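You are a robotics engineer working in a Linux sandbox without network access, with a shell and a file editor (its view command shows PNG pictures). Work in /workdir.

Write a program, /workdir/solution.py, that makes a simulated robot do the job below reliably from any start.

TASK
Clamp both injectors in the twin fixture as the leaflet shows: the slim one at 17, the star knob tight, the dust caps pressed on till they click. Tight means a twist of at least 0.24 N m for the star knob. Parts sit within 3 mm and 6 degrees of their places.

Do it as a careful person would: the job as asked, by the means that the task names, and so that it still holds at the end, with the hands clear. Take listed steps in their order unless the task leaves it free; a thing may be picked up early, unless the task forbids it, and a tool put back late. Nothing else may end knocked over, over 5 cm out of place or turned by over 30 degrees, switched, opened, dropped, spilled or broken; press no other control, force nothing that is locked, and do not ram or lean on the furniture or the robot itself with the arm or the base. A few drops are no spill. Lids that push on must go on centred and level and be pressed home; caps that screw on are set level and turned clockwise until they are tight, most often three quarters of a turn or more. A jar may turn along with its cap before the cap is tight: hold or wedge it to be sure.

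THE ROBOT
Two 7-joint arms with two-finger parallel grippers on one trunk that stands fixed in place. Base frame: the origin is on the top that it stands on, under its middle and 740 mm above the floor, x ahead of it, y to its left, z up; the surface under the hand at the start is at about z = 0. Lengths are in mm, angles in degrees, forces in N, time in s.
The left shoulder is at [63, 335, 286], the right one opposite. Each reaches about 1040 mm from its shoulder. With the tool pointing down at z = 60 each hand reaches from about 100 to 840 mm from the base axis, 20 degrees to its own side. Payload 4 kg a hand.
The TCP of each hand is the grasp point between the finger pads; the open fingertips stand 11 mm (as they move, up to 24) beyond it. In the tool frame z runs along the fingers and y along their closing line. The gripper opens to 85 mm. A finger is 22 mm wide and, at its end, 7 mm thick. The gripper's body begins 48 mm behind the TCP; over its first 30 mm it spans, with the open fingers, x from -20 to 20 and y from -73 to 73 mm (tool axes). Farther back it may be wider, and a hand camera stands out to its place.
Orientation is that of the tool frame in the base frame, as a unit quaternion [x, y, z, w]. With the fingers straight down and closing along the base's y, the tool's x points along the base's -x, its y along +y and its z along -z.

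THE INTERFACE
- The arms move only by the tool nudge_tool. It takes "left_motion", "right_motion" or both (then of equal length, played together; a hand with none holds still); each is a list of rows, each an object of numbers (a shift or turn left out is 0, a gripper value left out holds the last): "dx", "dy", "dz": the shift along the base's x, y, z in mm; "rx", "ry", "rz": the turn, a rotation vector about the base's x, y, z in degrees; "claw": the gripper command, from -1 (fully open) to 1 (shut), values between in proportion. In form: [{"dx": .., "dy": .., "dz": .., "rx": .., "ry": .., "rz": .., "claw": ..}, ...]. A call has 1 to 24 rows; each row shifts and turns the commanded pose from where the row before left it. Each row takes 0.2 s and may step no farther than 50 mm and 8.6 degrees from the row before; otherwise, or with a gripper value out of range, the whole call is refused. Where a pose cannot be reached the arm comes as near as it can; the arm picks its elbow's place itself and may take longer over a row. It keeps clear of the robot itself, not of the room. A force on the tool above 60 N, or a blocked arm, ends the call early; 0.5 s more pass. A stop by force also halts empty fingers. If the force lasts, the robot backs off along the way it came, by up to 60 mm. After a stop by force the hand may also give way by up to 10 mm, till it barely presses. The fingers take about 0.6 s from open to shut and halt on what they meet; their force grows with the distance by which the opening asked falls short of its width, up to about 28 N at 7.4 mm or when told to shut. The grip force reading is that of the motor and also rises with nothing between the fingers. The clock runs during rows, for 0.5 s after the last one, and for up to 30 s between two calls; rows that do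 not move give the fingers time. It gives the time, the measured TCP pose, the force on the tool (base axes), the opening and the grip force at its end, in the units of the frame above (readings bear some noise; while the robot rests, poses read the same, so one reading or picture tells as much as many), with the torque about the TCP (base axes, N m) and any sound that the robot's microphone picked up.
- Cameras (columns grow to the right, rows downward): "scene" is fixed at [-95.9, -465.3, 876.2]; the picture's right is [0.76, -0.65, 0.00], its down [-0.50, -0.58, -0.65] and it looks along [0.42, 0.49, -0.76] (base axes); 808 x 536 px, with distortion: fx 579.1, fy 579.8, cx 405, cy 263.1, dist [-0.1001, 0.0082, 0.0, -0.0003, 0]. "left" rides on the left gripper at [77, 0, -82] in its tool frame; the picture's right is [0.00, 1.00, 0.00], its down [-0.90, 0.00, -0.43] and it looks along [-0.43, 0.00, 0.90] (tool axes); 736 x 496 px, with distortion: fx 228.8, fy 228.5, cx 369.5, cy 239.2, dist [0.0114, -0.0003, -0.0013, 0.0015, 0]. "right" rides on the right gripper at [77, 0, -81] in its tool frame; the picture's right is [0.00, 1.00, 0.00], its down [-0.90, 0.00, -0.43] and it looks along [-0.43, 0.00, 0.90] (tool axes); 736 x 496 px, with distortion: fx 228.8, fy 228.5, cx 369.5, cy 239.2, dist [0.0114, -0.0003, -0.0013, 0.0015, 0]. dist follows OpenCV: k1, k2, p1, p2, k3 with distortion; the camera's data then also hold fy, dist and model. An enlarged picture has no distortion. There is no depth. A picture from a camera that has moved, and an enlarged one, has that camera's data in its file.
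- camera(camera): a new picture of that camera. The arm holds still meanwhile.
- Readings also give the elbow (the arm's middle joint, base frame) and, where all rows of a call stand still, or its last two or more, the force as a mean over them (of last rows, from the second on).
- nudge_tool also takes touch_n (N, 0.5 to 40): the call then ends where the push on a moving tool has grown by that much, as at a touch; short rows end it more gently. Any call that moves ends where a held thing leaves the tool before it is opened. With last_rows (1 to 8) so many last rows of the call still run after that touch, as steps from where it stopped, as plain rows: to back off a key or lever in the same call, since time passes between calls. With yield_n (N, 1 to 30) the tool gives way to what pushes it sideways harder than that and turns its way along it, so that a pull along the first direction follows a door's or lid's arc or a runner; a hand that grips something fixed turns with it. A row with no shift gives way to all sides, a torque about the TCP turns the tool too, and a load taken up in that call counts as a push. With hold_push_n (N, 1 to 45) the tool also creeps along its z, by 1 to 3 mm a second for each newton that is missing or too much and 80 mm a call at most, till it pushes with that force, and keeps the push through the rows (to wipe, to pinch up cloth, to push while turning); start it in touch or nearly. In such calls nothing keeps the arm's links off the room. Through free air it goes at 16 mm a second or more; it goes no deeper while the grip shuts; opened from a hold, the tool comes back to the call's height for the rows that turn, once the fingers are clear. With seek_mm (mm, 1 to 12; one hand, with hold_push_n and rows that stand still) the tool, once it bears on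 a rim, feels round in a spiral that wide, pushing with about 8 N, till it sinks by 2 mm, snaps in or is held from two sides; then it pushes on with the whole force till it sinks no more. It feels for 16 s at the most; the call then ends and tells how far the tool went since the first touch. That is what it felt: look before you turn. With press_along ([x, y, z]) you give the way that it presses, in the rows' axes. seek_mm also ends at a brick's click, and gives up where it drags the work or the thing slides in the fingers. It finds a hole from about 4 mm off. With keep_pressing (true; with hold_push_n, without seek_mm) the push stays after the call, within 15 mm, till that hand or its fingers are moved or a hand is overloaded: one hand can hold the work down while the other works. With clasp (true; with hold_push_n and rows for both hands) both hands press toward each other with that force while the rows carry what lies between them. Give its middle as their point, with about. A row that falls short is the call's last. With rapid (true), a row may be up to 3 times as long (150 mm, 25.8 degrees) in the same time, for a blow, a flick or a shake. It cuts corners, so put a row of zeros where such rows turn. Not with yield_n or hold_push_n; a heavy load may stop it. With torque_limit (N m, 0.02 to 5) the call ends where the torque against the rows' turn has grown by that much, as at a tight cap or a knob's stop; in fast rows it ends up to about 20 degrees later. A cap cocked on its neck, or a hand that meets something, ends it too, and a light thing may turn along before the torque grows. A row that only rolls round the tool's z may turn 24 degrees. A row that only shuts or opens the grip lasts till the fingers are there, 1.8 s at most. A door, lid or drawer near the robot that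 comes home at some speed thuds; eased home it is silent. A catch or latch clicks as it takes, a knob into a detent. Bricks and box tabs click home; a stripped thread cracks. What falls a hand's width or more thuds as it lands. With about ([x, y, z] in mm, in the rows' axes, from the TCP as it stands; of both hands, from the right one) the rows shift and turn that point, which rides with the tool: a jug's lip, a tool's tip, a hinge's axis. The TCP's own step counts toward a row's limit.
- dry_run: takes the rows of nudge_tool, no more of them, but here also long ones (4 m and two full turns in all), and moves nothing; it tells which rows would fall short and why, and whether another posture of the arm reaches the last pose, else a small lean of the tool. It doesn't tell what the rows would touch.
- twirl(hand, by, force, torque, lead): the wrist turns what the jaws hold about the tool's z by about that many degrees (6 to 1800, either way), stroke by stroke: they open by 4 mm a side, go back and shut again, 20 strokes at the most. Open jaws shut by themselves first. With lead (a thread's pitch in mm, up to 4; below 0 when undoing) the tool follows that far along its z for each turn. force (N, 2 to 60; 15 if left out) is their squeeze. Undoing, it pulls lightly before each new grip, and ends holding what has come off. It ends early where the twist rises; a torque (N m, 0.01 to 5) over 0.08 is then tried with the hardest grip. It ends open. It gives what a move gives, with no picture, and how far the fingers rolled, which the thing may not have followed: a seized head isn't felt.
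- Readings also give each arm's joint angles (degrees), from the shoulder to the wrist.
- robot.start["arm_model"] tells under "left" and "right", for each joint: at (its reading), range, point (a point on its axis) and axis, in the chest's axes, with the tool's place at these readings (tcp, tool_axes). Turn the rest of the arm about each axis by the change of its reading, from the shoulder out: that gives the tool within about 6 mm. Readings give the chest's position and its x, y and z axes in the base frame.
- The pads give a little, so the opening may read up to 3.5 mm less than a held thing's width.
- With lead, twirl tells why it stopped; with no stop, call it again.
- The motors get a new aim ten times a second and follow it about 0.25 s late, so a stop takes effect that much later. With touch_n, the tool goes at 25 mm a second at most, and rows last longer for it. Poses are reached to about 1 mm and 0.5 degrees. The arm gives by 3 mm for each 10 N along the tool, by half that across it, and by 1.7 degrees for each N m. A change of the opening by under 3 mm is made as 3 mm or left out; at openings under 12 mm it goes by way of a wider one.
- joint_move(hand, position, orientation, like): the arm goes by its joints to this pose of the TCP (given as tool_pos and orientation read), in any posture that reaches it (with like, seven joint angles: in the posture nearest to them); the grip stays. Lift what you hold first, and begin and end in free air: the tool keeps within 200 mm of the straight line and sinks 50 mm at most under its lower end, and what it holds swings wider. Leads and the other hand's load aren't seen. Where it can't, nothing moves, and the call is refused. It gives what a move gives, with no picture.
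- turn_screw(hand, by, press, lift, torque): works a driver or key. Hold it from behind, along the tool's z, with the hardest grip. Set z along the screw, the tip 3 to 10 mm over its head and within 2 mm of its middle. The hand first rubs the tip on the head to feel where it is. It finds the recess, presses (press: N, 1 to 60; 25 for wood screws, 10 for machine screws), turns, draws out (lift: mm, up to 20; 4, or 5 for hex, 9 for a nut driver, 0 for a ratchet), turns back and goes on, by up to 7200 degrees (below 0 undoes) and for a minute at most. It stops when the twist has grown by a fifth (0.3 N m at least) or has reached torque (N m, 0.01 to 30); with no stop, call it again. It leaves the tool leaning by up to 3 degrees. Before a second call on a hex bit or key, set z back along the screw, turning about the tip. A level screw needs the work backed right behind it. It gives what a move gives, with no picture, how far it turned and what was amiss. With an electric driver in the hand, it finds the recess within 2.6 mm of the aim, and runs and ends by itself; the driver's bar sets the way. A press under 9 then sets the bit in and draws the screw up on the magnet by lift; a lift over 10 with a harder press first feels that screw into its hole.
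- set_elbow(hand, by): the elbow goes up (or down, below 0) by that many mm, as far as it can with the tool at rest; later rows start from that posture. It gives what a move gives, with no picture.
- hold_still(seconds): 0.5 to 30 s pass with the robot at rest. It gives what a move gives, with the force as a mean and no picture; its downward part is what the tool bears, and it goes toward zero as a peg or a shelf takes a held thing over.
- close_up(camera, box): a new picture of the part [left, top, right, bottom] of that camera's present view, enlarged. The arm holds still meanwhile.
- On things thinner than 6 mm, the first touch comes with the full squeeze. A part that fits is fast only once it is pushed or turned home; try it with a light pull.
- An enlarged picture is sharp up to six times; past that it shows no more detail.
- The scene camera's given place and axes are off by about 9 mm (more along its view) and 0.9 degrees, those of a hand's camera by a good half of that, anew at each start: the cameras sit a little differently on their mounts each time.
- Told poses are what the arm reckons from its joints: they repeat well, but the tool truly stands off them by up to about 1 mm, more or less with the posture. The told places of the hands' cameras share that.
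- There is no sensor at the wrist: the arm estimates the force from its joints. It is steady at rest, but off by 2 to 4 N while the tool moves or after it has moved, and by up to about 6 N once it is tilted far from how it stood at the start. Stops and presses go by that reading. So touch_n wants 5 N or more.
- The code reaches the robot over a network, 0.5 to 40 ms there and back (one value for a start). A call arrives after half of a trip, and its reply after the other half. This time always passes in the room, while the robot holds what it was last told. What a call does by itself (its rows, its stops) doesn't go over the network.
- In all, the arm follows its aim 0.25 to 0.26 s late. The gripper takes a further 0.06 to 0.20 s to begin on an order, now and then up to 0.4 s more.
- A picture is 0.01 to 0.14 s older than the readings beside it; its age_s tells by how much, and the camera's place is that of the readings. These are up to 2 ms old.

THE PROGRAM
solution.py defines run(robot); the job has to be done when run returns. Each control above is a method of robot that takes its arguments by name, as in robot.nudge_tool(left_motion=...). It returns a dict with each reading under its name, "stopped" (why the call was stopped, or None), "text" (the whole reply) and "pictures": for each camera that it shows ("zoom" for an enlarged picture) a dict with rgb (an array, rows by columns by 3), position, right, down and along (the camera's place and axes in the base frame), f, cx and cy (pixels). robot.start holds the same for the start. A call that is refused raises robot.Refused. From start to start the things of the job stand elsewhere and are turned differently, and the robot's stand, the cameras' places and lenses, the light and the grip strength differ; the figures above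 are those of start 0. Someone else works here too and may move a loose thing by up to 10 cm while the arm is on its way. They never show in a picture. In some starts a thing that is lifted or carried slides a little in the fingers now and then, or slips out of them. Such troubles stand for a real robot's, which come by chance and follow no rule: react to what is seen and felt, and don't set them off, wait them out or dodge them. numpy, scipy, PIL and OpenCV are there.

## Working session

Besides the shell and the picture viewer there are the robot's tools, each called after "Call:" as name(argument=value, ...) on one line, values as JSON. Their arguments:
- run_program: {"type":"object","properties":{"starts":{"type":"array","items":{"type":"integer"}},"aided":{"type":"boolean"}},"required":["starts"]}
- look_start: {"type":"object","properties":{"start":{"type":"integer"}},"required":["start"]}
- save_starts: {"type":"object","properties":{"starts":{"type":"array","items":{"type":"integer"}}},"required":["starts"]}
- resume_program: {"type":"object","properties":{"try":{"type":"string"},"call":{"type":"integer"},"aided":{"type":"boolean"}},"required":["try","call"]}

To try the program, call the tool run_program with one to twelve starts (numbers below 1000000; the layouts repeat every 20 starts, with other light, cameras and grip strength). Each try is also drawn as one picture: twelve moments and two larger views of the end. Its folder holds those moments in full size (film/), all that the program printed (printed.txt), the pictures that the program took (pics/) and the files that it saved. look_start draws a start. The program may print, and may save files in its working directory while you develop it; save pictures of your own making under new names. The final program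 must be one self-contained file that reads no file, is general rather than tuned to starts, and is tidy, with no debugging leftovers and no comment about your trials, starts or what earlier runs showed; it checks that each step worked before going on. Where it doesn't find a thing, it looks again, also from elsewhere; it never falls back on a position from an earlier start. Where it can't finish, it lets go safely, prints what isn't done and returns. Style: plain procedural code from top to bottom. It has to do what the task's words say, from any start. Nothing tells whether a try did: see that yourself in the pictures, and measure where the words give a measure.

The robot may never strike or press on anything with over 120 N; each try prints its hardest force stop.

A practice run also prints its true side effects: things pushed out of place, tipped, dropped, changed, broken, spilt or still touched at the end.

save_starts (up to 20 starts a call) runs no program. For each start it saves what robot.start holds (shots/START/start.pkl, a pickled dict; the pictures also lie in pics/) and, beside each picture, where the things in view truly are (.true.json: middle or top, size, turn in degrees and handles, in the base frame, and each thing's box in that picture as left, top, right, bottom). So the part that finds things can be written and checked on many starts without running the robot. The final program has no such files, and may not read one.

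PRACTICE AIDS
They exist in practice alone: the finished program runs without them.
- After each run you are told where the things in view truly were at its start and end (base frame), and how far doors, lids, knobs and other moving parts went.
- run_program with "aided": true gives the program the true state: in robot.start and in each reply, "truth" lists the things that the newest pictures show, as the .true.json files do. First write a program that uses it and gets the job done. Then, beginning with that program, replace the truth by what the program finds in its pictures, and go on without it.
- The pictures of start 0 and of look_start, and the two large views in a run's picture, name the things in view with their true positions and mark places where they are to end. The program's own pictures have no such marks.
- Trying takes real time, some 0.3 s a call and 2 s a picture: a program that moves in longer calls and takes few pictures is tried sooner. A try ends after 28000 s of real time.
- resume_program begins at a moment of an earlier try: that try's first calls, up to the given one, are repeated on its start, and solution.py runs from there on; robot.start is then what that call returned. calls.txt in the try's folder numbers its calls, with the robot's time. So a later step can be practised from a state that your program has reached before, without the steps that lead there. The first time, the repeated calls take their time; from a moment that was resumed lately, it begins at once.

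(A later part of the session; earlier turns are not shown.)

```bash
cd /workdir && cat dev/src/e_look.py dev/src/f_parts.py
```

```text
# ---------------------------------------------------------------- the hand cameras

MOUNT = (np.array([77.0, 0.0, -81.5]), np.array([[0, 1, 0], [-0.9024, 0, -0.4309], [-0.4309, 0, 0.9024]]).T)
SURVEY = [("left", 380, 170), ("left", 230, 90), ("left", 360, 500), ("left", 150, 590), ("left", 300, -110),
          ("right", 160, -100), ("right", 380, -130), ("right", 380, -430), ("right", 190, -590)]


def correct_view(view, lens):
    """Applies a calibration: a bias of the told place, a shift and turn of the camera, and a zoom."""
    told = shifted(view["told"], -lens["bias"])
    view["camera"] = compose(told, adjusted(standing(0, 0), lens["errors"]))
    view["f"] = view["told_f"] * (1 + lens["errors"][6])


def take_picture(job, hand, points=None):
    """A new view from a hand's camera: all of it, or enlarged round the given points."""
    lens, tool = job["lenses"][hand], tool_pose(job, hand)
    size = lens["size"]
    middle, half = size / 2, size / 2
    if points is not None:
        pixels = project(dict(lens, camera=compose(tool, MOUNT)), points)
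        half = size / 2 * np.clip(((np.ptp(pixels, axis=0) + 24) / size).max(), 1 / 6, 1)
        middle = np.clip((pixels.min(0) + pixels.max(0)) / 2, half, size - half)
    box = np.round(np.r_[middle - half, middle + half]).astype(int).tolist()
    picture = job["robot"].close_up(camera=hand, box=box)["pictures"]["zoom"]
    axes = Rotation.from_matrix(np.array([picture["right"], picture["down"], picture["along"]]).T).as_matrix()
    view = {"rgb": picture["rgb"], "hand": hand, "tool": tool, "width": opening(job, hand), "fields": {},
            "log": np.log(cv2.GaussianBlur(picture["rgb"].astype(np.float32), (0, 0), 0.8) + 25),
            "told": (np.array(picture["position"], float), axes), "told_f": picture["f"],
            "centre": np.array([picture["cx"], picture["cy"]])}
    correct_view(view, lens)
    view["depth"] = hand_depth(view, tool, view["width"])
    if points is None and "table" not in lens:
        lens["table"] = table_colour(view)
    view["table"] = lens.get("table")
    return view


def corners_of(kind, pose, margin=0.0):
    points = to_world(pose, np.concatenate(solid_corners(SHAPES[kind])))
    return np.concatenate([points + shift for shift in np.r_[LEVEL[:2], -LEVEL[:2]] * margin])


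def adjust_camera(views, lens, fixture):
    """Fits a camera's errors and the fixture's pose to several views of the fixture at once."""
    mounts = np.concatenate([np.c_[view["tool"][1], LEVEL] for view in views] + [0.3 * np.eye(6)])
    gaps = np.concatenate([view["told"][0] - compose(view["tool"], MOUNT)[0] for view in views] + [np.zeros(6)])
    lens["bias"] = np.linalg.lstsq(mounts, gaps, rcond=None)[0][3:]
    values, doubts = np.zeros(13), np.array([5, 5, 9, 0.7, 0.7, 0.7, 0.004, 20, 20, 0.7, 0, 0, 5])
    guesses = []
    for view in views:
        pose = search([view], FIXTURE, [adjusted(fixture, np.r_[0, 0, z, 0, 0, yaw]) for z in (-12, -6, 0, 6, 12)
                                        for yaw in (-1.5, 0, 1.5)], grid((18, 18, 0), 1.5), 1.5)
        guesses.append(refine([view], FIXTURE, pose, (4, 4, 4, 1, 1, 1), 3))
    for reach in (2.0, 2.0, 1.2, 0.8):
        pairs = []
        for view, pose in zip(views, guesses):
            edges = outline(view, FIXTURE, pose)
            pixels, normals = edge_pixels(view, edges, pose)
            span = max(1.5, reach * scale_at(view, pose[0]))
            targets, found = nearest_edges(view, pixels, normals, span)
            pairs.append((view, edges[found, :3], targets[found], normals[found] / span))

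        def misfit(trial):
            lens["errors"] = trial[:7]
            for view in views:
                correct_view(view, lens)
            pose = adjusted(fixture, trial[7:])
            return np.concatenate([((project(view, to_world(pose, points)) - targets) * normals).sum(1)
                                   for view, points, targets, normals in pairs])

        values = solve(misfit, solve(misfit, values, doubts, 2.0), doubts, 0.3)
        misfit(values)
        guesses = [adjusted(fixture, values[7:])] * len(views)
    return guesses[0]


def red_end(views, fixture):
    """1 if the red mark of bore 17 is at the fixture's +x end, -1 if at the other, 0 if it isn't seen."""
    votes = 0.0
    for view, end, face in itertools.product(views, (1, -1), (1, -1)):
        spots = to_world(fixture, grid((12, 0, 6), 2) + (end * BORE_OFFSET, face * 28.2, 18))
        spots = spots[is_seen(view, spots, [(FIXTURE, fixture)])]
        if len(spots):
            votes += end * sample(colour_mask(view, "red"), project(view, spots)).sum()
    return int(np.sign(votes)) if abs(votes) > 8 else 0


def calibrate(job, hand, rough):
    """Looks at the fixture from all round. Keeps its pose as this hand sees it and returns the views."""
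    maps, points = obstacle_maps(job), hand_points(FULLY_OPEN)
    bearing, views = heading(rough[0] - SHOULDERS[hand]), []
    turns = [(35, 0), (90, -14), (145, 14), (215, -14), (270, 14), (325, 0)]
    for twist, tilt in turns if hand == "left" else turns[::-1]:
        axes = pointing(bearing + twist, tilt)
        choices = [(rough[0] + (0, 0, 215) + out * pointing(bearing + twist)[:, 0], axes) for out in (40, 0, -40)]
        goal = next((pose for pose in choices if strain(hand, pose) < np.inf and room(maps, points, pose) >= 15), None)
        if goal is not None and travel(job, hand, goal):
            views.append(take_picture(job, hand, corners_of("fixture", rough, 10)))
    if len(views) >= 4:
        pose = adjust_camera(views, job["lenses"][hand], rough)
        if agreement(views, FIXTURE, pose)[0] > 0.5:
            job["fixture"][hand] = pose
    return views


def survey_stop(hand, x, y):
    yaw = 180 + np.clip(heading(np.array([x, y]) - SHOULDERS[hand][:2]), -40, 40) * (x < 200)
    return hand, (np.array([x, y, 340.0]), pointing(yaw))


def go_to_look(job, hand, pose):
    make_way_for(job, hand)
    if opening(job, hand) < FULLY_OPEN - 3:
        set_opening(job, hand, FULLY_OPEN)
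    return can_visit(job, hand, [pose]) and travel(job, hand, pose)


def survey_view(job, hand, x, y):
    go_to_look(job, *survey_stop(hand, x, y))
    return take_picture(job, hand)


def note_furniture(job, views, fixture):
    """Starts the list of known things with the fixture and the leaflet. The wall is behind the leaflet."""
    job["things"] = [{"kind": "fixture", "pose": fixture}]
    leaflet = find_leaflet(views, fixture)
    if leaflet:
        job["things"].append({"kind": "leaflet", "pose": leaflet})
        job["wall"] = standing(corners_of("leaflet", leaflet)[:, 0].max(), 0)


def get_bearings(job):
    """Finds the fixture and the leaflet, calibrates both cameras, and returns wide views of the whole table."""
    take_posture(job, "right", PARKED["right"])
    job["parked"].add("right")
    take_posture(job, *survey_stop(*SURVEY[0]))
    wide, close = [], []
    for hand in ("left", "right"):
        wide += [survey_view(job, *stop) for stop in SURVEY if stop[0] == hand]
        rough = job["fixture"]["left"] if hand == "right" else find_fixture(wide)
        if rough is None:
            return None
        note_furniture(job, wide, rough)
        for _ in range(2):
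            if hand not in job["fixture"]:
                views = calibrate(job, hand, standing(*rough[0][:2], 0, heading(rough[1][:, 0])))
        if hand not in job["fixture"]:
            return None
        close += views
        for view in wide:
            correct_view(view, job["lenses"][view["hand"]])
    end = red_end(close, job["fixture"]["left"])
    if not end:
        return None
    job["fixture"] = {hand: compose(pose, standing(0, 0, 0, 90 - 90 * end)) for hand, pose in job["fixture"].items()}
    return wide


# ---------------------------------------------------------------- the parts
# length: along the axis. grips: places for the pads, each as its height on the axis and the width there; the first
# is for an upright part, the others for a fallen one. mouth: the foot's height where it first meets the fixture.
# seat: its height when home. rim: a face that the fingertips may meet before that. host: what it goes onto.
# tilt: how far the tool may tilt there. leans: how it can rest on a level top. look: the colour, height, length and
# width of its patch in a wide view.

SLEEVE = {"length": 32, "grips": [(24, 34.8), (26, 34.8)], "mouth": 74, "seat": 54, "host": "chamber", "tilt": 24,
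          "leans": (0, 77, 90, 180)}
INJECTOR = {"length": 120, "mouth": 84, "seat": 35, "rim": 86, "tilt": 62, "leans": (88,), "look": ("covered", 10, 120, 20)}
STEM_AND_NUT = [(101, 13.7), (79, 23), (103, 13.7)]
PARTS = {
    "chamber": {"length": 60, "grips": [(48, 32), (30, 32), (47, 32), (13, 32)], "mouth": 58, "seat": 14, "rim": 58,
                "host": "fixture", "tilt": 24, "leans": (0, 90, 180), "look": ("blue", 30, 32, 32)},
    "ring": {"length": 10, "grips": [(14, 25.7), (8, 25.7)], "mouth": 74, "seat": 43, "rim": 74,
             "host": "chamber", "tilt": 3, "leans": (0, 90), "look": ("copper", 7, 26, 26)},
    "narrow sleeve": dict(SLEEVE, look=("red", 22, 35, 35)),
    "wide sleeve": dict(SLEEVE, look=("yellow", 22, 35, 35)),
    "slim injector": dict(INJECTOR, grips=STEM_AND_NUT + [(56, 17), (30, 17)], host="narrow sleeve"),
    "thick injector": dict(INJECTOR, grips=STEM_AND_NUT + [(56, 21), (30, 21)], host="wide sleeve"),
    "bridge": {"length": 10, "grips": [(7, 28)], "mouth": 155, "seat": 123,
               "host": "fixture", "tilt": 12, "leans": (0, 90), "look": ("yellow", 21, 136, 28)},
    "washer": {"length": 4, "grips": [(6, 25.2), (5, 25.2)], "mouth": 150, "seat": 133, "rim": 133,
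               "host": "fixture", "tilt": 3, "leans": (0,), "look": ("covered", 2, 26, 26)},
    "knob": {"length": 30, "grips": [(23, 35), (23, 35)], "mouth": 150, "seat": 137,
             "host": "fixture", "tilt": 3, "leans": (0, 70, 90, 180), "look": ("black", 24, 36, 36)},
    "cap": {"length": 16, "grips": [(14, 18.6), (11, 18.6)], "mouth": 155, "seat": 141,
            "host": "injector", "tilt": 18, "leans": (0, 92, 180), "look": ("yellow", 10, 19, 19)},
}
AT_17, AT_21, AT_STUD = BORE_OFFSET, -BORE_OFFSET, 0.0
PLACE_NAMES = {AT_17: "at 17", AT_21: "at 21", AT_STUD: "on the stud"}
STEPS = [("chamber", AT_17), ("chamber", AT_21), ("ring", AT_17), ("ring", AT_21),
         ("narrow sleeve", AT_17), ("wide sleeve", AT_21), ("slim injector", AT_17), ("thick injector", AT_21),
         ("bridge", AT_STUD), ("washer", AT_STUD), ("knob", AT_STUD), ("cap", AT_17), ("cap", AT_21)]
HOLDERS = {
    "rack": {"parts": [("slim injector", 34, 4), ("thick injector", -34, 4)], "look": ("grey", 45, 124, 48),
             "yaws": [end + extra for end in (0, 180) for extra in (-6, -3, 0, 3, 6)]},
    "rest": {"parts": [("bridge", 0, 13)], "look": PARTS["bridge"]["look"], "yaws": (-6, -3, 0, 3, 6)},
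    "perch": {"parts": [("washer", 0, 12)], "look": ("grey", 7, 44, 38), "yaws": range(0, 180, 12)},
}
HOLDER_OF = {part: kind for kind, holder in HOLDERS.items() for part, _, _ in holder["parts"]}
KNOB_YAWS = range(0, 51, 6)
THREAD_DEPTH = 9.0


def seat_pose(job, hand, kind, place):
    return compose(job["fixture"][hand], standing(place, 0, PARTS[kind]["seat"]))


def middle_of(kind, pose):
    return to_world(pose, PARTS[kind]["length"] / 2 * UP)


def resting(kind, axes, point):
    """The pose with the given axes that has a part's middle over a point and its lowest edge at that height."""
    pose = (point - middle_of(kind, (np.zeros(3), axes)), axes)
    return shifted(pose, (point[2] - corners_of(kind, pose)[:, 2].min()) * UP)


def is_level(pose):
    return min(lean_of(pose), 180 - lean_of(pose)) < 9


def count_of(job, kind):
    return sum(thing["kind"] == kind for thing in job["things"])


def forget(job, thing):
    job["things"] = [other for other in job["things"] if other is not thing]


# ---------------------------------------------------------------- taking stock

def free_cells(job):
    """The cells of the table where nothing known stands."""
    return widened(height_map(items_of(job) + [ROBOT, (WALL, job["wall"])]), 6) == 0


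def brightness(views, pose):
    """How light the upper body of a standing injector looks."""
    spots = to_world(pose, np.outer(np.arange(56, 82, 2), UP))
    return np.mean([sample(view["log"], project(view, spots)).mean() for view in best_views(views, spots[0])])


def spot_things(job, views, wanted):
    """Adds the best match in wide views for each wanted kind of holder or standing part to the known things."""
    found, free = [], free_cells(job)
    for kind in set(wanted):
        if kind in HOLDERS:
            holder = HOLDERS[kind]
            shape = join(SHAPES[kind], *[placed(SHAPES[part], x, z) for part, x, z in holder["parts"]])
            matches = candidates(views, shape, holder["look"], free, 7, holder["yaws"])
        else:
            matches = candidates(views, SHAPES[kind], PARTS[kind]["look"], free, 5, KNOB_YAWS if kind == "knob" else (0,))
        found += [(score + 0.3 * (kind in ("rest", "rack")), kind, pose) for score, pose in matches if score > 0.7]
    wanted = list(wanted)
    for _, kind, pose in sorted(found, key=lambda entry: -entry[0]):
        if kind in wanted and height_at(free_cells(job), pose[0]):
            wanted.remove(kind)
            if kind == "rack" and np.less(*[brightness(views, compose(pose, standing(x, 0, 4))) for x in (34, -34)]):
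                pose = compose(pose, standing(0, 0, 0, 180))
            job["things"].append({"kind": kind, "pose": pose})
            for part, x, z in HOLDERS.get(kind, {}).get("parts", []):
                if not count_of(job, part):
                    job["things"].append({"kind": part, "pose": compose(pose, standing(x, 0, z))})


def take_stock(job, views):
    """Maps the table from the wide views: the job's things, other things, and the bare spots."""
    note_furniture(job, views, job["fixture"]["left"])
    spot_things(job, views, [*HOLDERS, *[kind for kind, _ in STEPS if kind not in HOLDER_OF]])
    for view in views:
        view["fields"]["other"] = unexplained(view, "covered", items_of(job) + [ROBOT])
    other = (colour_map(views, "other", 0) > 0.8) & (widened(height_map([ROBOT]), 60) == 0)
    job["clutter"] = ndimage.binary_opening(other, iterations=2) * np.float32(70)
    job["bare"] = ndimage.binary_closing(colour_map(views, "bare", 0) > 0.5, iterations=2)
    job["table"] = ndimage.binary_closing(job["bare"] | (height_map(items_of(job) + [ROBOT]) > 0), iterations=8)
```

```bash
cd /workdir && cat dev/src/g_measure.py
```

```text
# ---------------------------------------------------------------- measuring a part from close by

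def screens_for(job, thing):
    return [item for item in items_of(job, thing) if np.linalg.norm((item[1][0] - thing["pose"][0])[:2]) < 200]


def likeness(view, kind, pose, screens=()):
    """How well a view shows a part at a pose, by its edges. It is 0 where the part's colour is missing."""
    edges = outline(view, SHAPES[kind], pose, screens)
    if len(edges) < 20:
        return 0.0
    coloured = cv2.dilate(colour_mask(view, PARTS[kind]["look"][0]), np.ones((9, 9)))
    share = sample(coloured, project(view, to_world(pose, edges[:, :3]))).mean()
    return agreement([view], SHAPES[kind], pose, screens)[0] * (share > 0.25)


def turned(kind, pose, axes):
    """A part's pose after a turn about its middle."""
    middle = middle_of(kind, pose)
    return middle + axes @ (pose[0] - middle), axes @ pose[1]


def fit_resting(view, kind, pose, span, screens, settled=True):
    """Fits a part within span of a pose, as (score, pose). An unsettled part may also lean or lie higher."""
    free_yaw = kind == "bridge" or not is_level(pose)
    poses = [turned(kind, pose, turn(z=yaw)) for yaw in ((-6, -4, -2, 0, 2, 4, 6) if free_yaw else (0,))]
    if kind == "knob":
        poses = [compose(other, standing(0, 0, 0, yaw)) for other in poses[::3] for yaw in KNOB_YAWS]
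    elif "injector" in kind and is_level(pose) and not settled:
        poses += [turned(kind, pose, turn(*lean) @ pose[1].T) for lean in grid((5, 5, 0), 2.5)]
    pose = search([view], SHAPES[kind], poses, grid((span, span, 0), 0.8), 0.8, screens)
    lean = 3.0 if not settled else 1.0 if "injector" in kind or not is_level(pose) else 0.0
    doubts = (2, 2, 0.7 if settled else 2, lean, lean, 3 * (free_yaw or kind == "knob"))
    pose = refine([view], SHAPES[kind], pose, doubts, 0.9 if settled else 1.6, screens)
    return likeness(view, kind, pose, screens), pose


def measure_resting(job, hand, thing, span, least=0.42):
    """Looks closely for a part within span of where it should be, and keeps its pose if it is there."""
    kind, pose = thing["kind"], thing["pose"]
    view, screens = take_picture(job, hand, corners_of(kind, pose, span + 4)), screens_for(job, thing)
    on_table = corners_of(kind, pose)[:, 2].min() < 2 and min(abs(lean_of(pose) - lean) for lean in PARTS[kind]["leans"]) < 2
    fits = [fit_resting(view, kind, pose, span, screens, on_table or "fell" not in thing)]
    if "fell" in thing and kind in ("chamber", "cap"):
        score, reverse = fit_resting(view, kind, turned(kind, pose, turn(*(180 * pose[1][:, 1]))), span, screens)
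        fits.append((score - 0.02, reverse))
    score, pose = best_of(fits)
    if score > least:
        thing["pose"] = pose
    return score > least


def measure_held(view, thing):
    """Finds how a part lies in the fingers, where it may have slid or swung. Tells whether it is there."""
    kind, tool = thing["kind"], view["tool"]
    shape, before = SHAPES[kind], compose(tool, thing["in_hand"])
    pivot = (fingertip(thing["width"]) - 8) * UP
    swings = [turn(y=angle) for angle in (-4, 4, -8, 8, -13, 13, -19, 19)] + [turn(x=angle) for angle in (-9, 9)]
    swung = [compose(tool, compose((pivot - swing @ pivot, swing), thing["in_hand"])) for swing in swings]
    level = np.c_[np.cross(tool[1][:, 1], UP), tool[1][:, 1], UP]
    reach = 8 + PARTS[kind]["length"] / 8
    falls, slides = [grid((span, 0.8, reach), 0.8, level) - (reach - 5) * UP for span in (0.8, 9)]
    spin = 2.0 if kind == "knob" else 0.7 if kind == "bridge" else 0.0
    fits = []
    for surprise, pose in ((0, before), (0.02, search([view], shape, [before], falls, 0.8)),
                           (0.07, search([view], shape, [before], slides, 0.8)),
                           (0.13, search([view], shape, swung, slides, 0.8))):
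        pose = refine([view], shape, pose, (1.2, 1, 1.2, 0.5, 1, spin), 1.2, axes=tool[1])
        fits.append((agreement([view], shape, pose)[0] - surprise, pose))
    pose = best_of(fits)[1]
    if agreement([view], shape, pose)[0] < 0.4:
        return False
    thing["in_hand"] = compose(inverse(tool), pose)
    return True


def measure_target(job, view, thing, place):
    """The seat's pose, corrected by what the view shows of the part or the fixture that it lies on."""
    hand, host = view["hand"], PARTS[thing["kind"]]["host"]
    if host == "injector":
        host = "slim injector" if place == AT_17 else "thick injector"
    guess = job["fixture"][hand] if host == "fixture" else seat_pose(job, hand, host, place)
    screens = [(SHAPES[other["kind"]], other["pose"]) for other in job["things"]
               if other["kind"] != host and ("seated" in other or other["kind"] == "fixture")]
    screens.append((SHAPES[thing["kind"]], compose(view["tool"], thing["in_hand"])))
    pose = search([view], SHAPES[host], [guess], grid((1.5, 1.5, 0), 0.5), 0.5, screens)
    pose = refine([view], SHAPES[host], pose, (0.7, 0.7, 0, 0, 0, 0), 0.7, screens)
    score, count = agreement([view], SHAPES[host], pose, screens)
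    return shifted(seat_pose(job, hand, thing["kind"], place), (pose[0] - guess[0]) * (score > 0.4 and count > 30))


def is_seated(job, hand, thing, place):
    """Looks whether a part that was let go sits in its seat."""
    kind, seat = thing["kind"], seat_pose(job, hand, thing["kind"], place)
    view = take_picture(job, hand, corners_of(kind, seat, 6))
    shape, screens = SHAPES[kind], screens_for(job, thing)
    poses = [compose(seat, standing(0, 0, 0, yaw)) for yaw in (KNOB_YAWS if kind == "knob" else (0,))]
    pose = search([view], shape, poses, grid((1, 1, 8), 0.5), 0.5, screens)
    pose = refine([view], shape, pose, (0.5, 0.5, 2, 1, 1, 3 * (kind in ("knob", "bridge"))), 0.7, screens)
    return likeness(view, kind, pose, screens) > 0.42 and abs(pose[0][2] - seat[0][2]) < 4


# ---------------------------------------------------------------- looking for a part that has gone

DULL = ("black", "covered")
ODD_LEANS = {"bridge": (4, 8, 13, 19, 26, 45, 68), "ring": (18, 40, 65), "washer": (18, 40, 65),
             "injector": (50, 62, 72, 80, 97, 106, 117), "other": (16, 35, 55, 73, 107, 125, 145, 164)}


def lose(job, thing, near):
    """Notes that a part is no longer where it was, and round which point to look for it."""
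    forget(job, thing)
    job["lost"].append({"kind": thing["kind"], "pose": thing["pose"], "near": np.r_[near[:2], 0.0], "looks": 0})


def ground_point(view, pixel, heights):
    """Where the ray through a pixel first meets a height map."""
    ray = view["camera"][1] @ unit(np.r_[pixel - view["centre"], view["f"]])
    points = view["camera"][0] + np.outer(np.arange(60, 800, 2.0), ray)
    below = points[:, 2] < height_at(heights, points)
    return points[below.argmax()] if below.any() else None


def suspects(job, view, lost):
    """The places of patches in a wide view that have a lost part's colour and about its size, likeliest first."""
    part = PARTS[lost["kind"]]
    colour, _, length, width = part["look"]
    items = [(SHAPES[thing["kind"]], thing["pose"]) for thing in job["things"]
             if colour in DULL or thing["kind"] not in ("fixture", *HOLDERS)] + [ROBOT] * (colour in DULL)
    mask = cv2.morphologyEx(unexplained(view, colour, items).astype(np.uint8), cv2.MORPH_CLOSE, np.ones((5, 5)))
    _, _, stats, middles = cv2.connectedComponentsWithStats(cv2.morphologyEx(mask, cv2.MORPH_OPEN, np.ones((2, 2))))
    heights = height_map(items_of(job)) + min(part["length"], width) / 2
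    possible = job["table"] & ((job["clutter"] == 0) | (lost["pose"] is None))
    found = []
    for area, pixel in zip(stats[1:, cv2.CC_STAT_AREA], middles[1:]):
        point = ground_point(view, pixel, heights)
        if point is not None and unit(view["camera"][0] - point)[2] > 0.55 and height_at(possible, point):
            size = area / scale_at(view, point) ** 2 / (max(length, part["length"]) * width)
            if 0.1 < size < 3:
                found.append((np.linalg.norm(point - lost["near"]) / 200 + abs(np.log(size)), point))
    return [point for _, point in sorted(found, key=lambda entry: entry[0])[:4]]


def hiding_places(job, lost):
    """Points all over the fixture and the holders, where a small dark or bare metal part doesn't stand out."""
    points = []
    for thing in sorted(job["things"], key=lambda thing: np.linalg.norm(thing["pose"][0] - lost["near"])):
        if thing["kind"] in ("fixture", *HOLDERS):
            length, width, _ = SHAPES[thing["kind"]]["boxes"][0][1]
            points += list(to_world(thing["pose"], grid((length, width, 0), 35)))
    heights = ndimage.minimum_filter(height_map(items_of(job)), 7)
    return [np.r_[point[:2], height_at(heights, point)] for point in points]


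def sight_is_free(heights, point, eye):
    line = point + np.outer(np.arange(45, 200, 5), unit(eye - point))
    return (line[:, 2] > height_at(heights, line)).all()


def lookouts(job, point, distance):
    """The (hand, pose) pairs from which a camera sees a point from about a distance: one for each side, best first."""
    maps, points, found = obstacle_maps(job), hand_points(FULLY_OPEN), []
    for hand, yaw, tilt, farther in itertools.product(SHOULDERS, range(0, 360, 30), (0, -20, 20, 40), (0, 60, 130)):
        axes = pointing(yaw, tilt)
        pose = (point - axes @ (50, 0, distance + farther + MOUNT[0][2]), axes)
        found.append((strain(hand, pose) + (abs(tilt) + farther) / 4 + 8 * (hand in job["parked"]), yaw, hand, pose))
    chosen = {}
    for cost, yaw, hand, pose in sorted(found, key=lambda entry: entry[0]):
        if (cost < np.inf and len(chosen) < 3 and all(abs((yaw - other + 180) % 360 - 180) > 80 for other in chosen)
                and room(maps, points, pose) >= 15 and sight_is_free(maps[0], point, compose(pose, MOUNT)[0])):
            chosen[yaw] = (hand, pose)
    return list(chosen.values())


def come_close(job, point, side):
    """Brings a camera near a point, unless one is there, and returns its hand, or None if neither can see it."""
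    for hand in SHOULDERS:
        tool = tool_pose(job, hand)
        x, y, z = to_local(tool, point)
        if -10 < x < 130 and abs(y) < 70 and 70 < z < 170 and sight_is_free(height_map(items_of(job)), point, compose(tool, MOUNT)[0]):
            return hand
    stops = lookouts(job, point, 200)
    for hand, pose in stops[side % 3:] + stops[:side % 3]:
        if go_to_look(job, hand, pose):
            return hand
    return None


def fit_fallen(view, kind, point, span, leans, screens, settled):
    """The best fit of a part within span of a point, on the table or on what stands there, as (score, pose)."""
    size = max(PARTS[kind]["length"], PARTS[kind]["look"][2])
    step, support = 1.2 + size / 90, ndimage.minimum_filter(height_map(screens), 3)
    shifts, fits = grid((span, span, 0), step), []
    for lean in leans:
        spins = np.arange(0, 360, min(20, 600 / size)) if lean % 180 or kind == "bridge" else [0]
        tries = []
        for yaw in KNOB_YAWS if kind == "knob" and not lean % 180 else spins:
            tipped = turn(x=lean) if kind == "bridge" and lean > 30 else turn(y=lean)
            pose = resting(kind, turn(z=yaw) @ tipped, np.r_[point[:2], 0])
            corners = corners_of(kind, pose)[::9]
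            under = corners[corners[:, 2] < np.median(corners[:, 2]) + 3] + shifts[:, None]
            lifts = (height_at(support, under) - under[..., 2]).max(1)
            raised = (shifts + np.outer(lifts, UP))[lifts > 1]
            tries.append(best_shift([view], SHAPES[kind], pose, np.r_[shifts, raised], step))
        fits += sorted(tries, key=lambda entry: -entry[0])[:2]
    return best_of([fit_resting(view, kind, pose, 2.4, screens, settled) for _, pose in sorted(fits, key=lambda entry: -entry[0])[:6]])


def examine(job, lost, point, leaning=True):
    """Looks from close by whether a lost part rests near a point, level or leaning on something. Returns its pose."""
    kind, hand = lost["kind"], come_close(job, point, lost["looks"] - 1)
    if hand is None:
        return None
    size = max(PARTS[kind]["length"], PARTS[kind]["look"][2])
    span = 14 + size / 5
    view = take_picture(job, hand, point + grid((span + size / 2, span + size / 2, 0), span + size / 2))
    screens = screens_for(job, {"pose": (point, LEVEL)})
    score, pose = fit_fallen(view, kind, point, span, PARTS[kind]["leans"], screens, True)
    if leaning and score < 0.66 and height_at(widened(height_map(screens), size / 2 + span), point) > 0:
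        other = fit_fallen(view, kind, point, span, ODD_LEANS.get(kind.split()[-1], ODD_LEANS["other"]), screens, False)
        score, pose = best_of([(score, pose), (other[0] - 0.06, other[1])])
    return pose if score > 0.5 else None


def find_in_place(job, lost):
    """Looks whether a lost part is in a seat near by, or where it stood. Returns it as a thing."""
    kind, family = lost["kind"], lost["kind"].split()[-1]
    taken = [thing.get("seated") for thing in job["things"] if thing["kind"].endswith(family)]
    for place in [place for other, place in STEPS if other.endswith(family) and place not in taken] + [None]:
        pose = lost["pose"] if place is None else shifted(seat_pose(job, "left", kind, place), THREAD_DEPTH * (kind == "knob") * UP)
        if pose is not None and np.linalg.norm((pose[0] - lost["near"])[:2]) < 70:
            thing = {"kind": kind, "pose": pose, "fell": True}
            hand = come_close(job, to_world(pose, PARTS[kind]["length"] * UP), lost["looks"] - 1)
            if hand and measure_resting(job, hand, thing, 2.4, 0.55):
                if (kind, place) in STEPS and kind not in ("knob", "cap") and is_seated(job, hand, thing, place):
                    thing.update(seated=place, pose=seat_pose(job, hand, kind, place))
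                return thing
    return None


def find_fallen(job, lost):
    """Looks for a lost part round where it was last seen and, from the second time on, all over the table."""
    stops, examined = lookouts(job, lost["near"], 380), []
    if lost["looks"] > 1:
        stops += sorted([survey_stop(*stop) for stop in SURVEY], key=lambda stop: np.linalg.norm(stop[1][0] - lost["near"]))
    for hand, stop in stops:
        for point in suspects(job, take_picture(job, hand), lost) if go_to_look(job, hand, stop) else ():
            if all(np.linalg.norm(point - other) > 20 for other in examined):
                examined.append(point)
                pose = examine(job, lost, point)
                if pose:
                    return {"kind": lost["kind"], "pose": pose, "fell": True}
    for point in hiding_places(job, lost) if lost["looks"] > 1 and lost["kind"] in ("knob", "washer") else ():
        pose = examine(job, lost, point, leaning=False)
        if pose:
            return {"kind": lost["kind"], "pose": pose, "fell": True}
    return None


def look_again(job, lost):
    lost["looks"] += 1
    thing = find_in_place(job, lost) or find_fallen(job, lost)
    if thing:
        job["lost"] = [other for other in job["lost"] if other is not lost]
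        job["clutter"] *= widened(height_map([(SHAPES[thing["kind"]], thing["pose"])]), 15) == 0
        job["things"].append(thing)


def look_for_holder(job, kind):
    """Surveys the table again for the holder of a part, which may have been moved with it."""
    holder = HOLDER_OF[kind]
    before = job["things"]
    job["things"] = [thing for thing in before
                     if "seated" in thing or "fell" in thing or holder not in (thing["kind"], HOLDER_OF.get(thing["kind"]))]
    spot_things(job, [survey_view(job, *stop) for stop in SURVEY], [holder])
    if count_of(job, holder):
        job["lost"] = [lost for lost in job["lost"] if HOLDER_OF.get(lost["kind"]) != holder]
        job["clutter"] *= widened(height_map(items_of(job)), 15) == 0
    else:
        job["things"] = before
```

```bash
cd /workdir && cat dev/src/h_plan.py
```

```text
# ---------------------------------------------------------------- planning a carry
# A part that can't go straight to its seat is first stood on a bare spot. One that lies is taken with the tool tilted
# toward its top and turned upright by a quarter turn; one that is upside down is laid on its side first.

HOVER = 60.0
TILTS = (0, -10, -17, -23, -29, -35, -41, 15, 30, 50, 56, 62)
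SPARES_AND_LIFTS = ((16, 0), (9, 0), (9, 3.5), (9, 7))


def kept_above(tool, width, height):
    """A tool pose, raised if the fingertips' lowest corner lies under a height."""
    lowest = to_world(tool, fingertip(width) * UP)[2] - 11 * abs(tool[1][2, 0])
    return shifted(tool, max(0.0, height - lowest) * UP)


def grips_for(kind, pose):
    """The places where the pads can take a part: across its axis or, on a short one that lies, by its ends."""
    part = PARTS[kind]
    grips = [{"at": at, "width": width, "endwise": False} for at, width in part["grips"]]
    if lean_of(pose) < 30:
        return grips[:1]
    if kind == "bridge":
        return []
    ends = {"at": part["length"] / 2, "width": part["length"], "endwise": True}
    return grips[1:] + [ends] * int(abs(lean_of(pose) - 90) < 25 and part["length"] < 70)


def grip_yaw(kind, pose, grip):
    """The yaw, or its opposite, that a grip must have, or None where any will do."""
    if kind == "bridge":
        return heading(pose[1][:, 0])
    return None if is_level(pose) else heading(pose[1][:, 2]) + 90 * grip["endwise"]


def grip_pose(kind, pose, grip):
    """The tool's pose for taking a part with a grip."""
    yaw, needed = grip["yaw"], grip_yaw(kind, pose, grip)
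    axes = pointing(yaw if needed is None else yaw + (needed - yaw + 90) % 180 - 90, grip["tilt"])
    tool = (to_world(pose, grip["at"] * UP) - axes[:, 2] * (fingertip(grip["width"]) - 10), axes)
    return shifted(kept_above(tool, grip["width"], 1.0 if kind == "washer" else 2.5), grip["lift"] * UP)


def overlap(kind, pose, tool, grip):
    """How deep within the pads the part's axis reaches near the grip."""
    stretch = np.clip(grip["at"] + np.arange(-6, 13, 2), 0, PARTS[kind]["length"])
    line = to_local(tool, to_world(pose, np.outer(stretch, UP)))
    return np.minimum(fingertip(grip["width"]) - line[:, 2], 11 - abs(line[:, 0])).max()


def pose_cost(hand, tool, maps, grip):
    cost = max(strain(hand, tool), strain(hand, shifted(tool, (HOVER + 40) * UP)))
    margin = room(maps, hand_points(grip["width"], grip["width"] + grip["spare"]), tool) if cost < np.inf else 0
    return cost + 60 / margin if margin else np.inf


def repeats(job, tool):
    """A cost for each time that much the same pose was tried before."""
    return sum(25 for other in job["tried"] if np.linalg.norm(other[0] - tool[0]) < 15
               and np.linalg.norm(turn_vector(other[1] @ tool[1].T)) < 25)


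def pick_choices(job, kind, pose, maps, tilts=TILTS):
    """For each hand, tilt and place on the part, up to two good ways to take a part that rests at a pose."""
    picks = []
    for hand, tilt, (rank, place) in itertools.product(SHOULDERS, tilts, enumerate(grips_for(kind, pose))):
        needed, found = grip_yaw(kind, pose, place), []
        yaws = heading(pose[1][:, 0]) + np.arange(0, 360, 10) if needed is None else (needed, needed + 180)
        for spare, lift in SPARES_AND_LIFTS:
            for yaw in yaws if all(pick["cost"] > 50 for pick in found) else ():
                grip = dict(place, yaw=yaw, tilt=tilt, spare=spare, lift=lift)
                tool = grip_pose(kind, pose, grip)
                cost = pose_cost(hand, tool, maps, grip) + 16 - spare + 8 * lift + 8 * rank + 0.7 * abs(tilt) * is_level(pose)
                if cost < np.inf and (not lift or overlap(kind, pose, tool, grip) > 3):
                    cost += repeats(job, tool) + 3 * (hand in job["parked"])
                    found.append({"cost": cost, "hand": hand, "grip": grip, "pick": tool,
                                  "in_hand": compose(inverse(tool), pose), "lean": lean_of(pose, yaw)})
        picks += sorted(found, key=lambda pick: pick["cost"])[::3][:2]
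    return sorted(picks, key=lambda pick: pick["cost"])


def tilt_for(pick, lean):
    """The tool's tilt at which a picked part has a given lean, or None where no tilt gives that."""
    grip = pick["grip"]
    tilt = grip["tilt"] if grip["endwise"] else (grip["tilt"] - pick["lean"] + lean + 180) % 360 - 180
    return tilt if min(TILTS) - 1 < tilt < max(TILTS) + 1 and (lean or not grip["endwise"]) else None


def end_choices(job, kind, pick, lean, point, floor, maps):
    """The plans that bring a picked part to a point with a given lean, best first."""
    tilt, plans = tilt_for(pick, lean), []
    yaws = heading(job["fixture"]["left"][1][:, 0]) + np.arange(0, 360, 180 if kind == "bridge" and point[2] else 10)
    for yaw in () if tilt is None else yaws:
        target = resting(kind, pointing(yaw, tilt) @ pick["in_hand"][1], point)
        exact = compose(target, inverse(pick["in_hand"]))
        tool = kept_above(exact, pick["grip"]["width"], floor + 3)
        cost = pose_cost(pick["hand"], tool, maps, pick["grip"]) + tool[0][2] - exact[0][2]
        if cost < np.inf:
            plans.append(dict(pick, cost=pick["cost"] + cost + 0.1 * max(tilt, 0), end=tool, target=target))
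    return sorted(plans, key=lambda plan: plan["cost"])


def free_spots(job, near):
    """Some roomy bare places, well apart and nearest first, where a hand can take a part from straight above."""
    clear = ndimage.distance_transform_edt(free_cells(job) & job["bare"]) * CELL
    spots, chosen = TABLE[::6, ::6][clear[::6, ::6] > 42], []
    for spot in sorted(spots, key=lambda spot: np.linalg.norm(spot - near) - 4 * min(height_at(clear, spot), 80)):
        in_reach = any(300 < np.linalg.norm((spot - shoulder)[:2]) < 600 for shoulder in SHOULDERS.values())
        if in_reach and len(chosen) < 8 and all(np.linalg.norm(spot - other) > 80 for other in chosen):
            chosen.append(spot)
    return chosen


def plans_to_seat(job, thing, place, picks, maps):
    kind, part = thing["kind"], PARTS[thing["kind"]]
    return [dict(plan, target=None) for pick in picks
            if abs(pick["grip"]["tilt"] - pick["lean"]) < part["tilt"] and pick["grip"]["at"] > 0.6 * part["length"]
            and not (pick["grip"]["lift"] and kind in ("ring", "washer"))
            for plan in end_choices(job, kind, pick, 0, seat_pose(job, pick["hand"], kind, place)[0],
                                    part.get("rim", 0), maps)[::4][:2]]


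def plans_to_stand(job, thing, place, picks, maps):
    kind, plans = thing["kind"], []
    spots = free_spots(job, thing["pose"][0]) if "injector" not in kind else []
    for pick in picks:
        options = (end_choices(job, kind, pick, 0, spot, 0, maps)[::4][:2] for spot in spots if len(plans) < 24)
        plans += next(filter(None, options), [])
    return plans


def plans_to_lie(job, thing, place, picks, maps):
    """The plans that lay a part on its side such that it can be turned upright from there."""
    kind, plans = thing["kind"], []
    sides = [sign * lean for lean in PARTS[kind]["leans"] for sign in (1, -1) if lean % 180 and lean_of(thing["pose"]) > 30]
    spots, steep = free_spots(job, thing["pose"][0]), (-35, -41, 50, 56)
    for pick, lean, spot in itertools.product(picks, sides, spots):
        if sum(plan["hand"] == pick["hand"] for plan in plans) < 6:
            options = []
            for plan in end_choices(job, kind, pick, lean, spot, 0, maps)[::3]:
                costs = [following["cost"] for following in pick_choices(job, kind, plan["target"], maps, steep)
                         if tilt_for(following, 0) is not None and following["grip"]["at"] == PARTS[kind]["grips"][1][0]]
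                options += [dict(plan, cost=plan["cost"] + min(costs) - 4 * len(costs))] if costs else []
            plans += sorted(options, key=lambda plan: plan["cost"])[:1]
    return plans


def plan_carry(job, thing, place):
    """Chooses a hand, its grip, and where the part goes next. The robot confirms that the arm can do it."""
    kind = thing["kind"]
    hosts = [other for other in job["things"] if other.get("seated") == place and kind != "ring"
             and other["kind"].endswith(PARTS[kind]["host"])]
    maps = obstacle_maps(job, thing, *hosts)
    picks = pick_choices(job, kind, thing["pose"], maps)
    for planner in (plans_to_seat, plans_to_stand, plans_to_lie):
        plans = sorted(planner(job, thing, place, picks, maps), key=lambda plan: plan["cost"])
        for hand in dict.fromkeys(plan["hand"] for plan in plans):
            make_way_for(job, hand)
            for plan in [plan for plan in plans if plan["hand"] == hand][:14]:
                if can_visit(job, hand, [plan["pick"], plan["end"]]):
                    job["tried"].append(plan["pick"])
                    return plan
    return None


def runs_into(items, points, margin):
    return any(is_inside(dict(shape, bores=[]), to_local(pose, points), -margin).any() for shape, pose in items)


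def push_lines(job, thing, items):
    """The free ways for a part to slide, the one into the widest space first, as (its rear, direction, distance)."""
    kind, pose = thing["kind"], thing["pose"]
    corners, middle, lines = corners_of(kind, pose), middle_of(kind, pose), []
    clear = ndimage.distance_transform_edt(job["table"] & (obstacle_maps(job, thing)[0] == 0)) * CELL
    on_edge = kind == "bridge" and lean_of(pose) > 30
    for direction in (grip_yaw(kind, pose, {"endwise": False}) or 0) + np.arange(0, 360, 15):
        along = turn(z=direction)[:, 0]
        behind = (middle - corners) @ along
        rear = corners[behind > behind.max() - 2].mean(0)
        topple = on_edge and abs(along @ pose[1][:, 0]) < 0.1
        rear[2] = corners[:, 2].min() + (19 if topple else min(3, PARTS[kind]["length"] / 3))
        distance = 20 if topple else 30 + 0.7 * behind.max()
        if not runs_into(items, corners[::3] + along * np.linspace(8, distance, 6)[:, None, None], -2.5):
            off_centre = abs(np.cross(along, middle - rear)[2])
            lines.append((min(height_at(clear, middle + distance * along), 50) + 40 * topple - off_centre / 2, rear, direction, distance))
    return [line[1:] for line in sorted(lines, key=lambda line: -line[0])]


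def plan_push(job, thing):
    """A stroke of the shut fingertips that slides a part which can't be gripped into the open, or lays it flat."""
    maps, points = obstacle_maps(job), hand_points(0)
    items = screens_for(job, thing) + [ROBOT, (WALL, job["wall"])]
    for rear, direction, distance in push_lines(job, thing, items):
        strokes = []
        for hand, swing, tilt, side, gap in itertools.product(SHOULDERS, range(0, 360, 30), (0, -30, 30, 50), (0, -7, 7), (18, 32)):
            axes, tip = pointing(direction + swing, tilt), rear + turn(z=direction) @ (-gap, side, -20)
            start = kept_above((tip - fingertip(0) * axes[:, 2], axes), 0, rear[2])
            end = shifted(start, (distance + gap - 9) * turn(z=direction)[:, 0])
            cost = max(strain(hand, start), strain(hand, end)) + (abs(tilt) + gap) / 5 + abs(side) + 4 * bool(swing % 90)
            if cost < np.inf and room(maps, points, start) >= 3:
                strokes.append((cost + repeats(job, start), hand, start, end))
        for _, hand, start, end in sorted(strokes, key=lambda stroke: stroke[0]):
            if not any(runs_into(items, to_world(tool, points), 2) for tool in straight(start, end, 12)):
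                make_way_for(job, hand)
                if can_visit(job, hand, [start, end]):
                    job["tried"].append(start)
                    return hand, start, end
    return None
```

```bash
cd /workdir && cat dev/src/i_work.py dev/src/z_run.py
```

```text
# ---------------------------------------------------------------- handling a part

TOUCH = 7.0


def held_pose(job, hand):
    return compose(tool_pose(job, hand), job["held"]["in_hand"])


def is_holding(job, hand):
    """Tells by the opening whether the part is still in the fingers, and notes it as lost if not."""
    thing = job["held"]
    if thing and ("left the tool" in job["now"]["text"] or abs(opening(job, hand) - thing["width"]) > 3.5):
        lose(job, thing, middle_of(thing["kind"], held_pose(job, hand)))
        job["held"] = None
        set_opening(job, hand, max(opening(job, hand), thing["width"]) + 9)
    return job["held"] is not None


def let_go(job, hand, height):
    set_opening(job, hand, job["held"]["width"] + 9)
    job["held"] = None
    rise(job, hand, height, 20)


def lift_off(thing):
    """How far a part has to rise straight before it is free."""
    return 56 if "injector" in thing["kind"] and is_level(thing["pose"]) else 15


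def squared(in_hand, grip):
    """A part's pose in the tool frame once the pads have centred it and set it square."""
    held_at, axis = to_world(in_hand, grip["at"] * UP), in_hand[1][:, 2]
    swing = turn_onto(axis, axis * ((0, 1, 0) if grip["endwise"] else (1, 0, 1)))
    return held_at * (1, 0, 1) + swing @ (in_hand[0] - held_at), swing @ in_hand[1]


def pick_up(job, plan, thing):
    """Takes a part as planned, if it is still where the plan has it."""
    hand, grip, kind, expected = plan["hand"], plan["grip"], thing["kind"], thing["pose"]
    set_opening(job, hand, grip["width"] + grip["spare"])
    if not travel(job, hand, shifted(plan["pick"], HOVER * UP)):
        return False
    if not measure_resting(job, hand, thing, 12):
        lose(job, thing, middle_of(kind, expected))
        return False
    if np.linalg.norm(thing["pose"][0] - expected[0]) > 7 or is_level(thing["pose"]) != is_level(expected):
        job["tried"].pop()
        return False
    goal = grip_pose(kind, thing["pose"], grip)
    glide(job, hand, shifted(goal, (HOVER - 10) * UP))
    glide(job, hand, goal, 5, touch_n=9)
    if tool_pose(job, hand)[0][2] > goal[0][2] + 3 or not measure_resting(job, hand, thing, 4):
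        rise(job, hand, HOVER)
        return False
    settle(job, hand, grip_pose(kind, thing["pose"], grip))
    set_opening(job, hand, 0)
    job["held"] = thing
    thing.update(width=grip["width"], in_hand=squared(compose(inverse(tool_pose(job, hand)), thing["pose"]), grip))
    if not is_holding(job, hand):
        rise(job, hand, HOVER)
        return False
    rise(job, hand, lift_off(thing), 8)
    return is_holding(job, hand)


def carrying_pose(job, hand, target):
    """The tool's pose, turned as little as can be, that brings the held part to a target pose."""
    axes, tool = held_pose(job, hand)[1], tool_pose(job, hand)
    righting = turn_onto(axes[:, 2], target[1][:, 2])
    if job["held"]["kind"] == "bridge":
        righting = turn(z=(heading(target[1][:, 0]) - heading(axes[:, 0]) + 90) % 180 - 90) @ righting
    return target[0] - righting @ tool[1] @ job["held"]["in_hand"][0], righting @ tool[1]


def set_down(job, hand, end, target):
    """Carries the held part to where it is to rest, lowers it until it touches, and lets go."""
    thing = job["held"]
    kind, height = thing["kind"], lift_off(dict(thing, pose=target)) + 20
    arrived = travel(job, hand, shifted(end, height * UP))
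    if not (is_holding(job, hand) and arrived):
        return
    measure_held(take_picture(job, hand, corners_of(kind, held_pose(job, hand), 10)), thing)
    goal = kept_above(carrying_pose(job, hand, target), thing["width"], 0)
    for pose, step, options in ((shifted(goal, (height - 10) * UP), 10, {}), (shifted(goal, -5 * UP), 3, {"touch_n": TOUCH})):
        glide(job, hand, pose, step, **options)
        if not is_holding(job, hand):
            return
    thing["pose"] = target
    let_go(job, hand, HOVER)


def push_out(job, thing):
    """Pushes a part that can't be gripped where it is, if there is a way to. It then has to be looked for again."""
    stroke, place = plan_push(job, thing), middle_of(thing["kind"], thing["pose"])
    if stroke:
        hand, start, end = stroke
        set_opening(job, hand, 0)
        if travel(job, hand, shifted(start, 30 * UP)) and glide(job, hand, start, 5, touch_n=9):
            glide(job, hand, end, 5, touch_n=14)
            place = place + tool_pose(job, hand)[0] - start[0]
            glide(job, hand, start, 10)
        rise(job, hand, 30)
    lose(job, thing, place)
    return stroke is not None


def line_up(job, hand, place):
    """Measures the held part and its seat, and returns the seat's pose once the part hangs straight over it."""
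    thing = job["held"]
    kind, part = thing["kind"], PARTS[thing["kind"]]
    for _ in range(4):
        over = held_pose(job, hand)
        mouth = np.r_[over[0][:2], part["mouth"] - 10] + grid((25, 25, 0), 25)
        view = take_picture(job, hand, np.r_[corners_of(kind, over, 8), corners_of(kind, shifted(over, -15 * UP)), mouth])
        if not measure_held(view, thing):
            return None
        target = measure_target(job, view, thing, place)
        goal = carrying_pose(job, hand, shifted(target, (part["mouth"] + 30 - part["seat"]) * UP))
        change = compose(inverse(tool_pose(job, hand)), goal)
        if np.linalg.norm(turn_vector(change[1])) < 2.5 and np.linalg.norm(change[0]) < 6:
            return target
        glide(job, hand, goal, 10)
        if not is_holding(job, hand):
            return None
    return None


def lower_into_seat(job, hand, place):
    """Lowers the held part until it touches, and tells whether that is at the height of its seat."""
    kind = job["held"]["kind"]
    part = PARTS[kind]
    for attempt in range(4):
        target = line_up(job, hand, place)
        if target is None:
            return False
        seated = carrying_pose(job, hand, shifted(target, THREAD_DEPTH * (kind == "knob") * UP))
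        home = kept_above(seated, job["held"]["width"], part.get("rim", 0))
        above = shifted(carrying_pose(job, hand, target), (part["mouth"] + 4 - part["seat"]) * UP)
        glide(job, hand, shifted(above, 6 * UP), 10)
        glide(job, hand, above, 5, touch_n=TOUCH)
        settle(job, hand, above)
        for push in (TOUCH, 14.0, None)[:2 + (attempt > 0)]:
            if not is_holding(job, hand):
                return False
            if push:
                glide(job, hand, shifted(home, -4 * UP), 3, touch_n=push)
            else:
                feel_for_hole(job, hand)
            if tool_pose(job, hand)[0][2] < home[0][2] + (3.0 if kind == "cap" else 1.6):
                return is_holding(job, hand)
        glide(job, hand, shifted(above, 26 * UP), 8)
        if not is_holding(job, hand):
            return False
    return False


def feel_for_hole(job, hand):
    """Lets the held part, which bears on a rim, feel round for the way in."""
    job["now"] = job["robot"].nudge_tool(**{hand + "_motion": [{}, {}]}, hold_push_n=10, seek_mm=4, press_along=[0, 0, -1])


def press_cap(job, hand):
    """Pushes the held cap on until it clicks."""
    for _ in range(4):
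        if "snap" in job["heard"] or not is_holding(job, hand):
            break
        glide(job, hand, shifted(tool_pose(job, hand), -5 * UP), 1, touch_n=16)
    return "snap" in job["heard"]


def tighten_knob(job, hand):
    """Turns the knob down its thread until the twist is well over what counts as tight."""
    for _ in range(6):
        job["now"] = job["robot"].twirl(hand=hand, by=720, force=15, torque=0.4, lead=1.5)
        if "torque asked" in job["now"]["text"]:
            return True
    return False


def fit_part(job, plan, place):
    """Carries the held part to its seat, puts it in, and checks it there."""
    hand, thing = plan["hand"], job["held"]
    kind = thing["kind"]
    height = PARTS[kind]["mouth"] + 30 - compose(plan["end"], thing["in_hand"])[0][2]
    arrived = travel(job, hand, shifted(plan["end"], height * UP))
    job["heard"] = ""
    if not (is_holding(job, hand) and arrived and lower_into_seat(job, hand, place)):
        return
    fast = press_cap(job, hand) if kind == "cap" else tighten_knob(job, hand) if kind == "knob" else True
    if job["held"]:
        let_go(job, hand, 50)
        thing["pose"] = seat_pose(job, hand, kind, place)
        if is_seated(job, hand, thing, place) and fast:
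            thing["seated"] = place
        else:
            lose(job, thing, thing["pose"][0])


# ---------------------------------------------------------------- the job

def loose_parts(job, kind):
    return [thing for thing in job["things"] if thing["kind"] == kind and "seated" not in thing]


def is_done(job, kind, place):
    return any(thing["kind"] == kind and thing.get("seated") == place for thing in job["things"])


def find_what_is_missing(job, kind):
    """Looks near by for each part that has just gone, and everywhere if the needed kind isn't at hand."""
    for lost in [lost for lost in job["lost"] if not lost["looks"]]:
        look_again(job, lost)
    if not loose_parts(job, kind) and count_of(job, kind) < sum(other == kind for other, _ in STEPS):
        if kind in HOLDER_OF and not any(lost["kind"] == kind and lost["looks"] % 2 for lost in job["lost"]):
            look_for_holder(job, kind)
        if not loose_parts(job, kind):
            if not any(lost["kind"] == kind for lost in job["lost"]):
                job["lost"].append({"kind": kind, "pose": None, "near": job["fixture"]["left"][0], "looks": 1})
            look_again(job, next(lost for lost in job["lost"] if lost["kind"] == kind))


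def do_step(job, kind, place):
    """Gets one part into its seat, in as many carries as that takes."""
    misses = 0
    for _ in range(24):
        find_what_is_missing(job, kind)
        if is_done(job, kind, place) or misses > 2 or job["held"]:
            break
        options = ((thing, plan_carry(job, thing, place)) for thing in loose_parts(job, kind))
        thing, plan = next((option for option in options if option[1]), (None, None))
        if plan is None:
            misses += not any([push_out(job, thing) for thing in loose_parts(job, kind)])
        elif pick_up(job, plan, thing):
            if plan["target"] is None:
                fit_part(job, plan, place)
            else:
                set_down(job, plan["hand"], plan["end"], plan["target"])
            if job["held"]:
                set_down(job, plan["hand"], plan["pick"], thing["pose"])
            if is_done(job, kind, place):
                break
    return is_done(job, kind, place)


def new_job(robot):
    """Everything that is known about the robot and the table."""
    lenses = {hand: {"f": picture["f"], "centre": np.array([picture["cx"], picture["cy"]]),
                     "size": np.array(picture["rgb"].shape[1::-1]), "bias": np.zeros(3), "errors": np.zeros(7)}
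              for hand, picture in robot.start["pictures"].items() if hand in SHOULDERS}
    return {"robot": robot, "now": robot.start, "heard": "", "parked": set(), "lenses": lenses, "fixture": {},
            "things": [], "held": None, "lost": [], "tried": [], "wall": standing(TABLE[..., 0].max(), 0),
            "clutter": np.zeros(TABLE.shape[:2], np.float32)}


def work_through(job, steps):
    while steps and do_step(job, *steps[0]):
        steps.pop(0)


def run(robot):
    job = new_job(robot)
    views = get_bearings(job)
    left = list(STEPS)
    if views:
        take_stock(job, views)
        work_through(job, left)
    print("Not done:", left)
```

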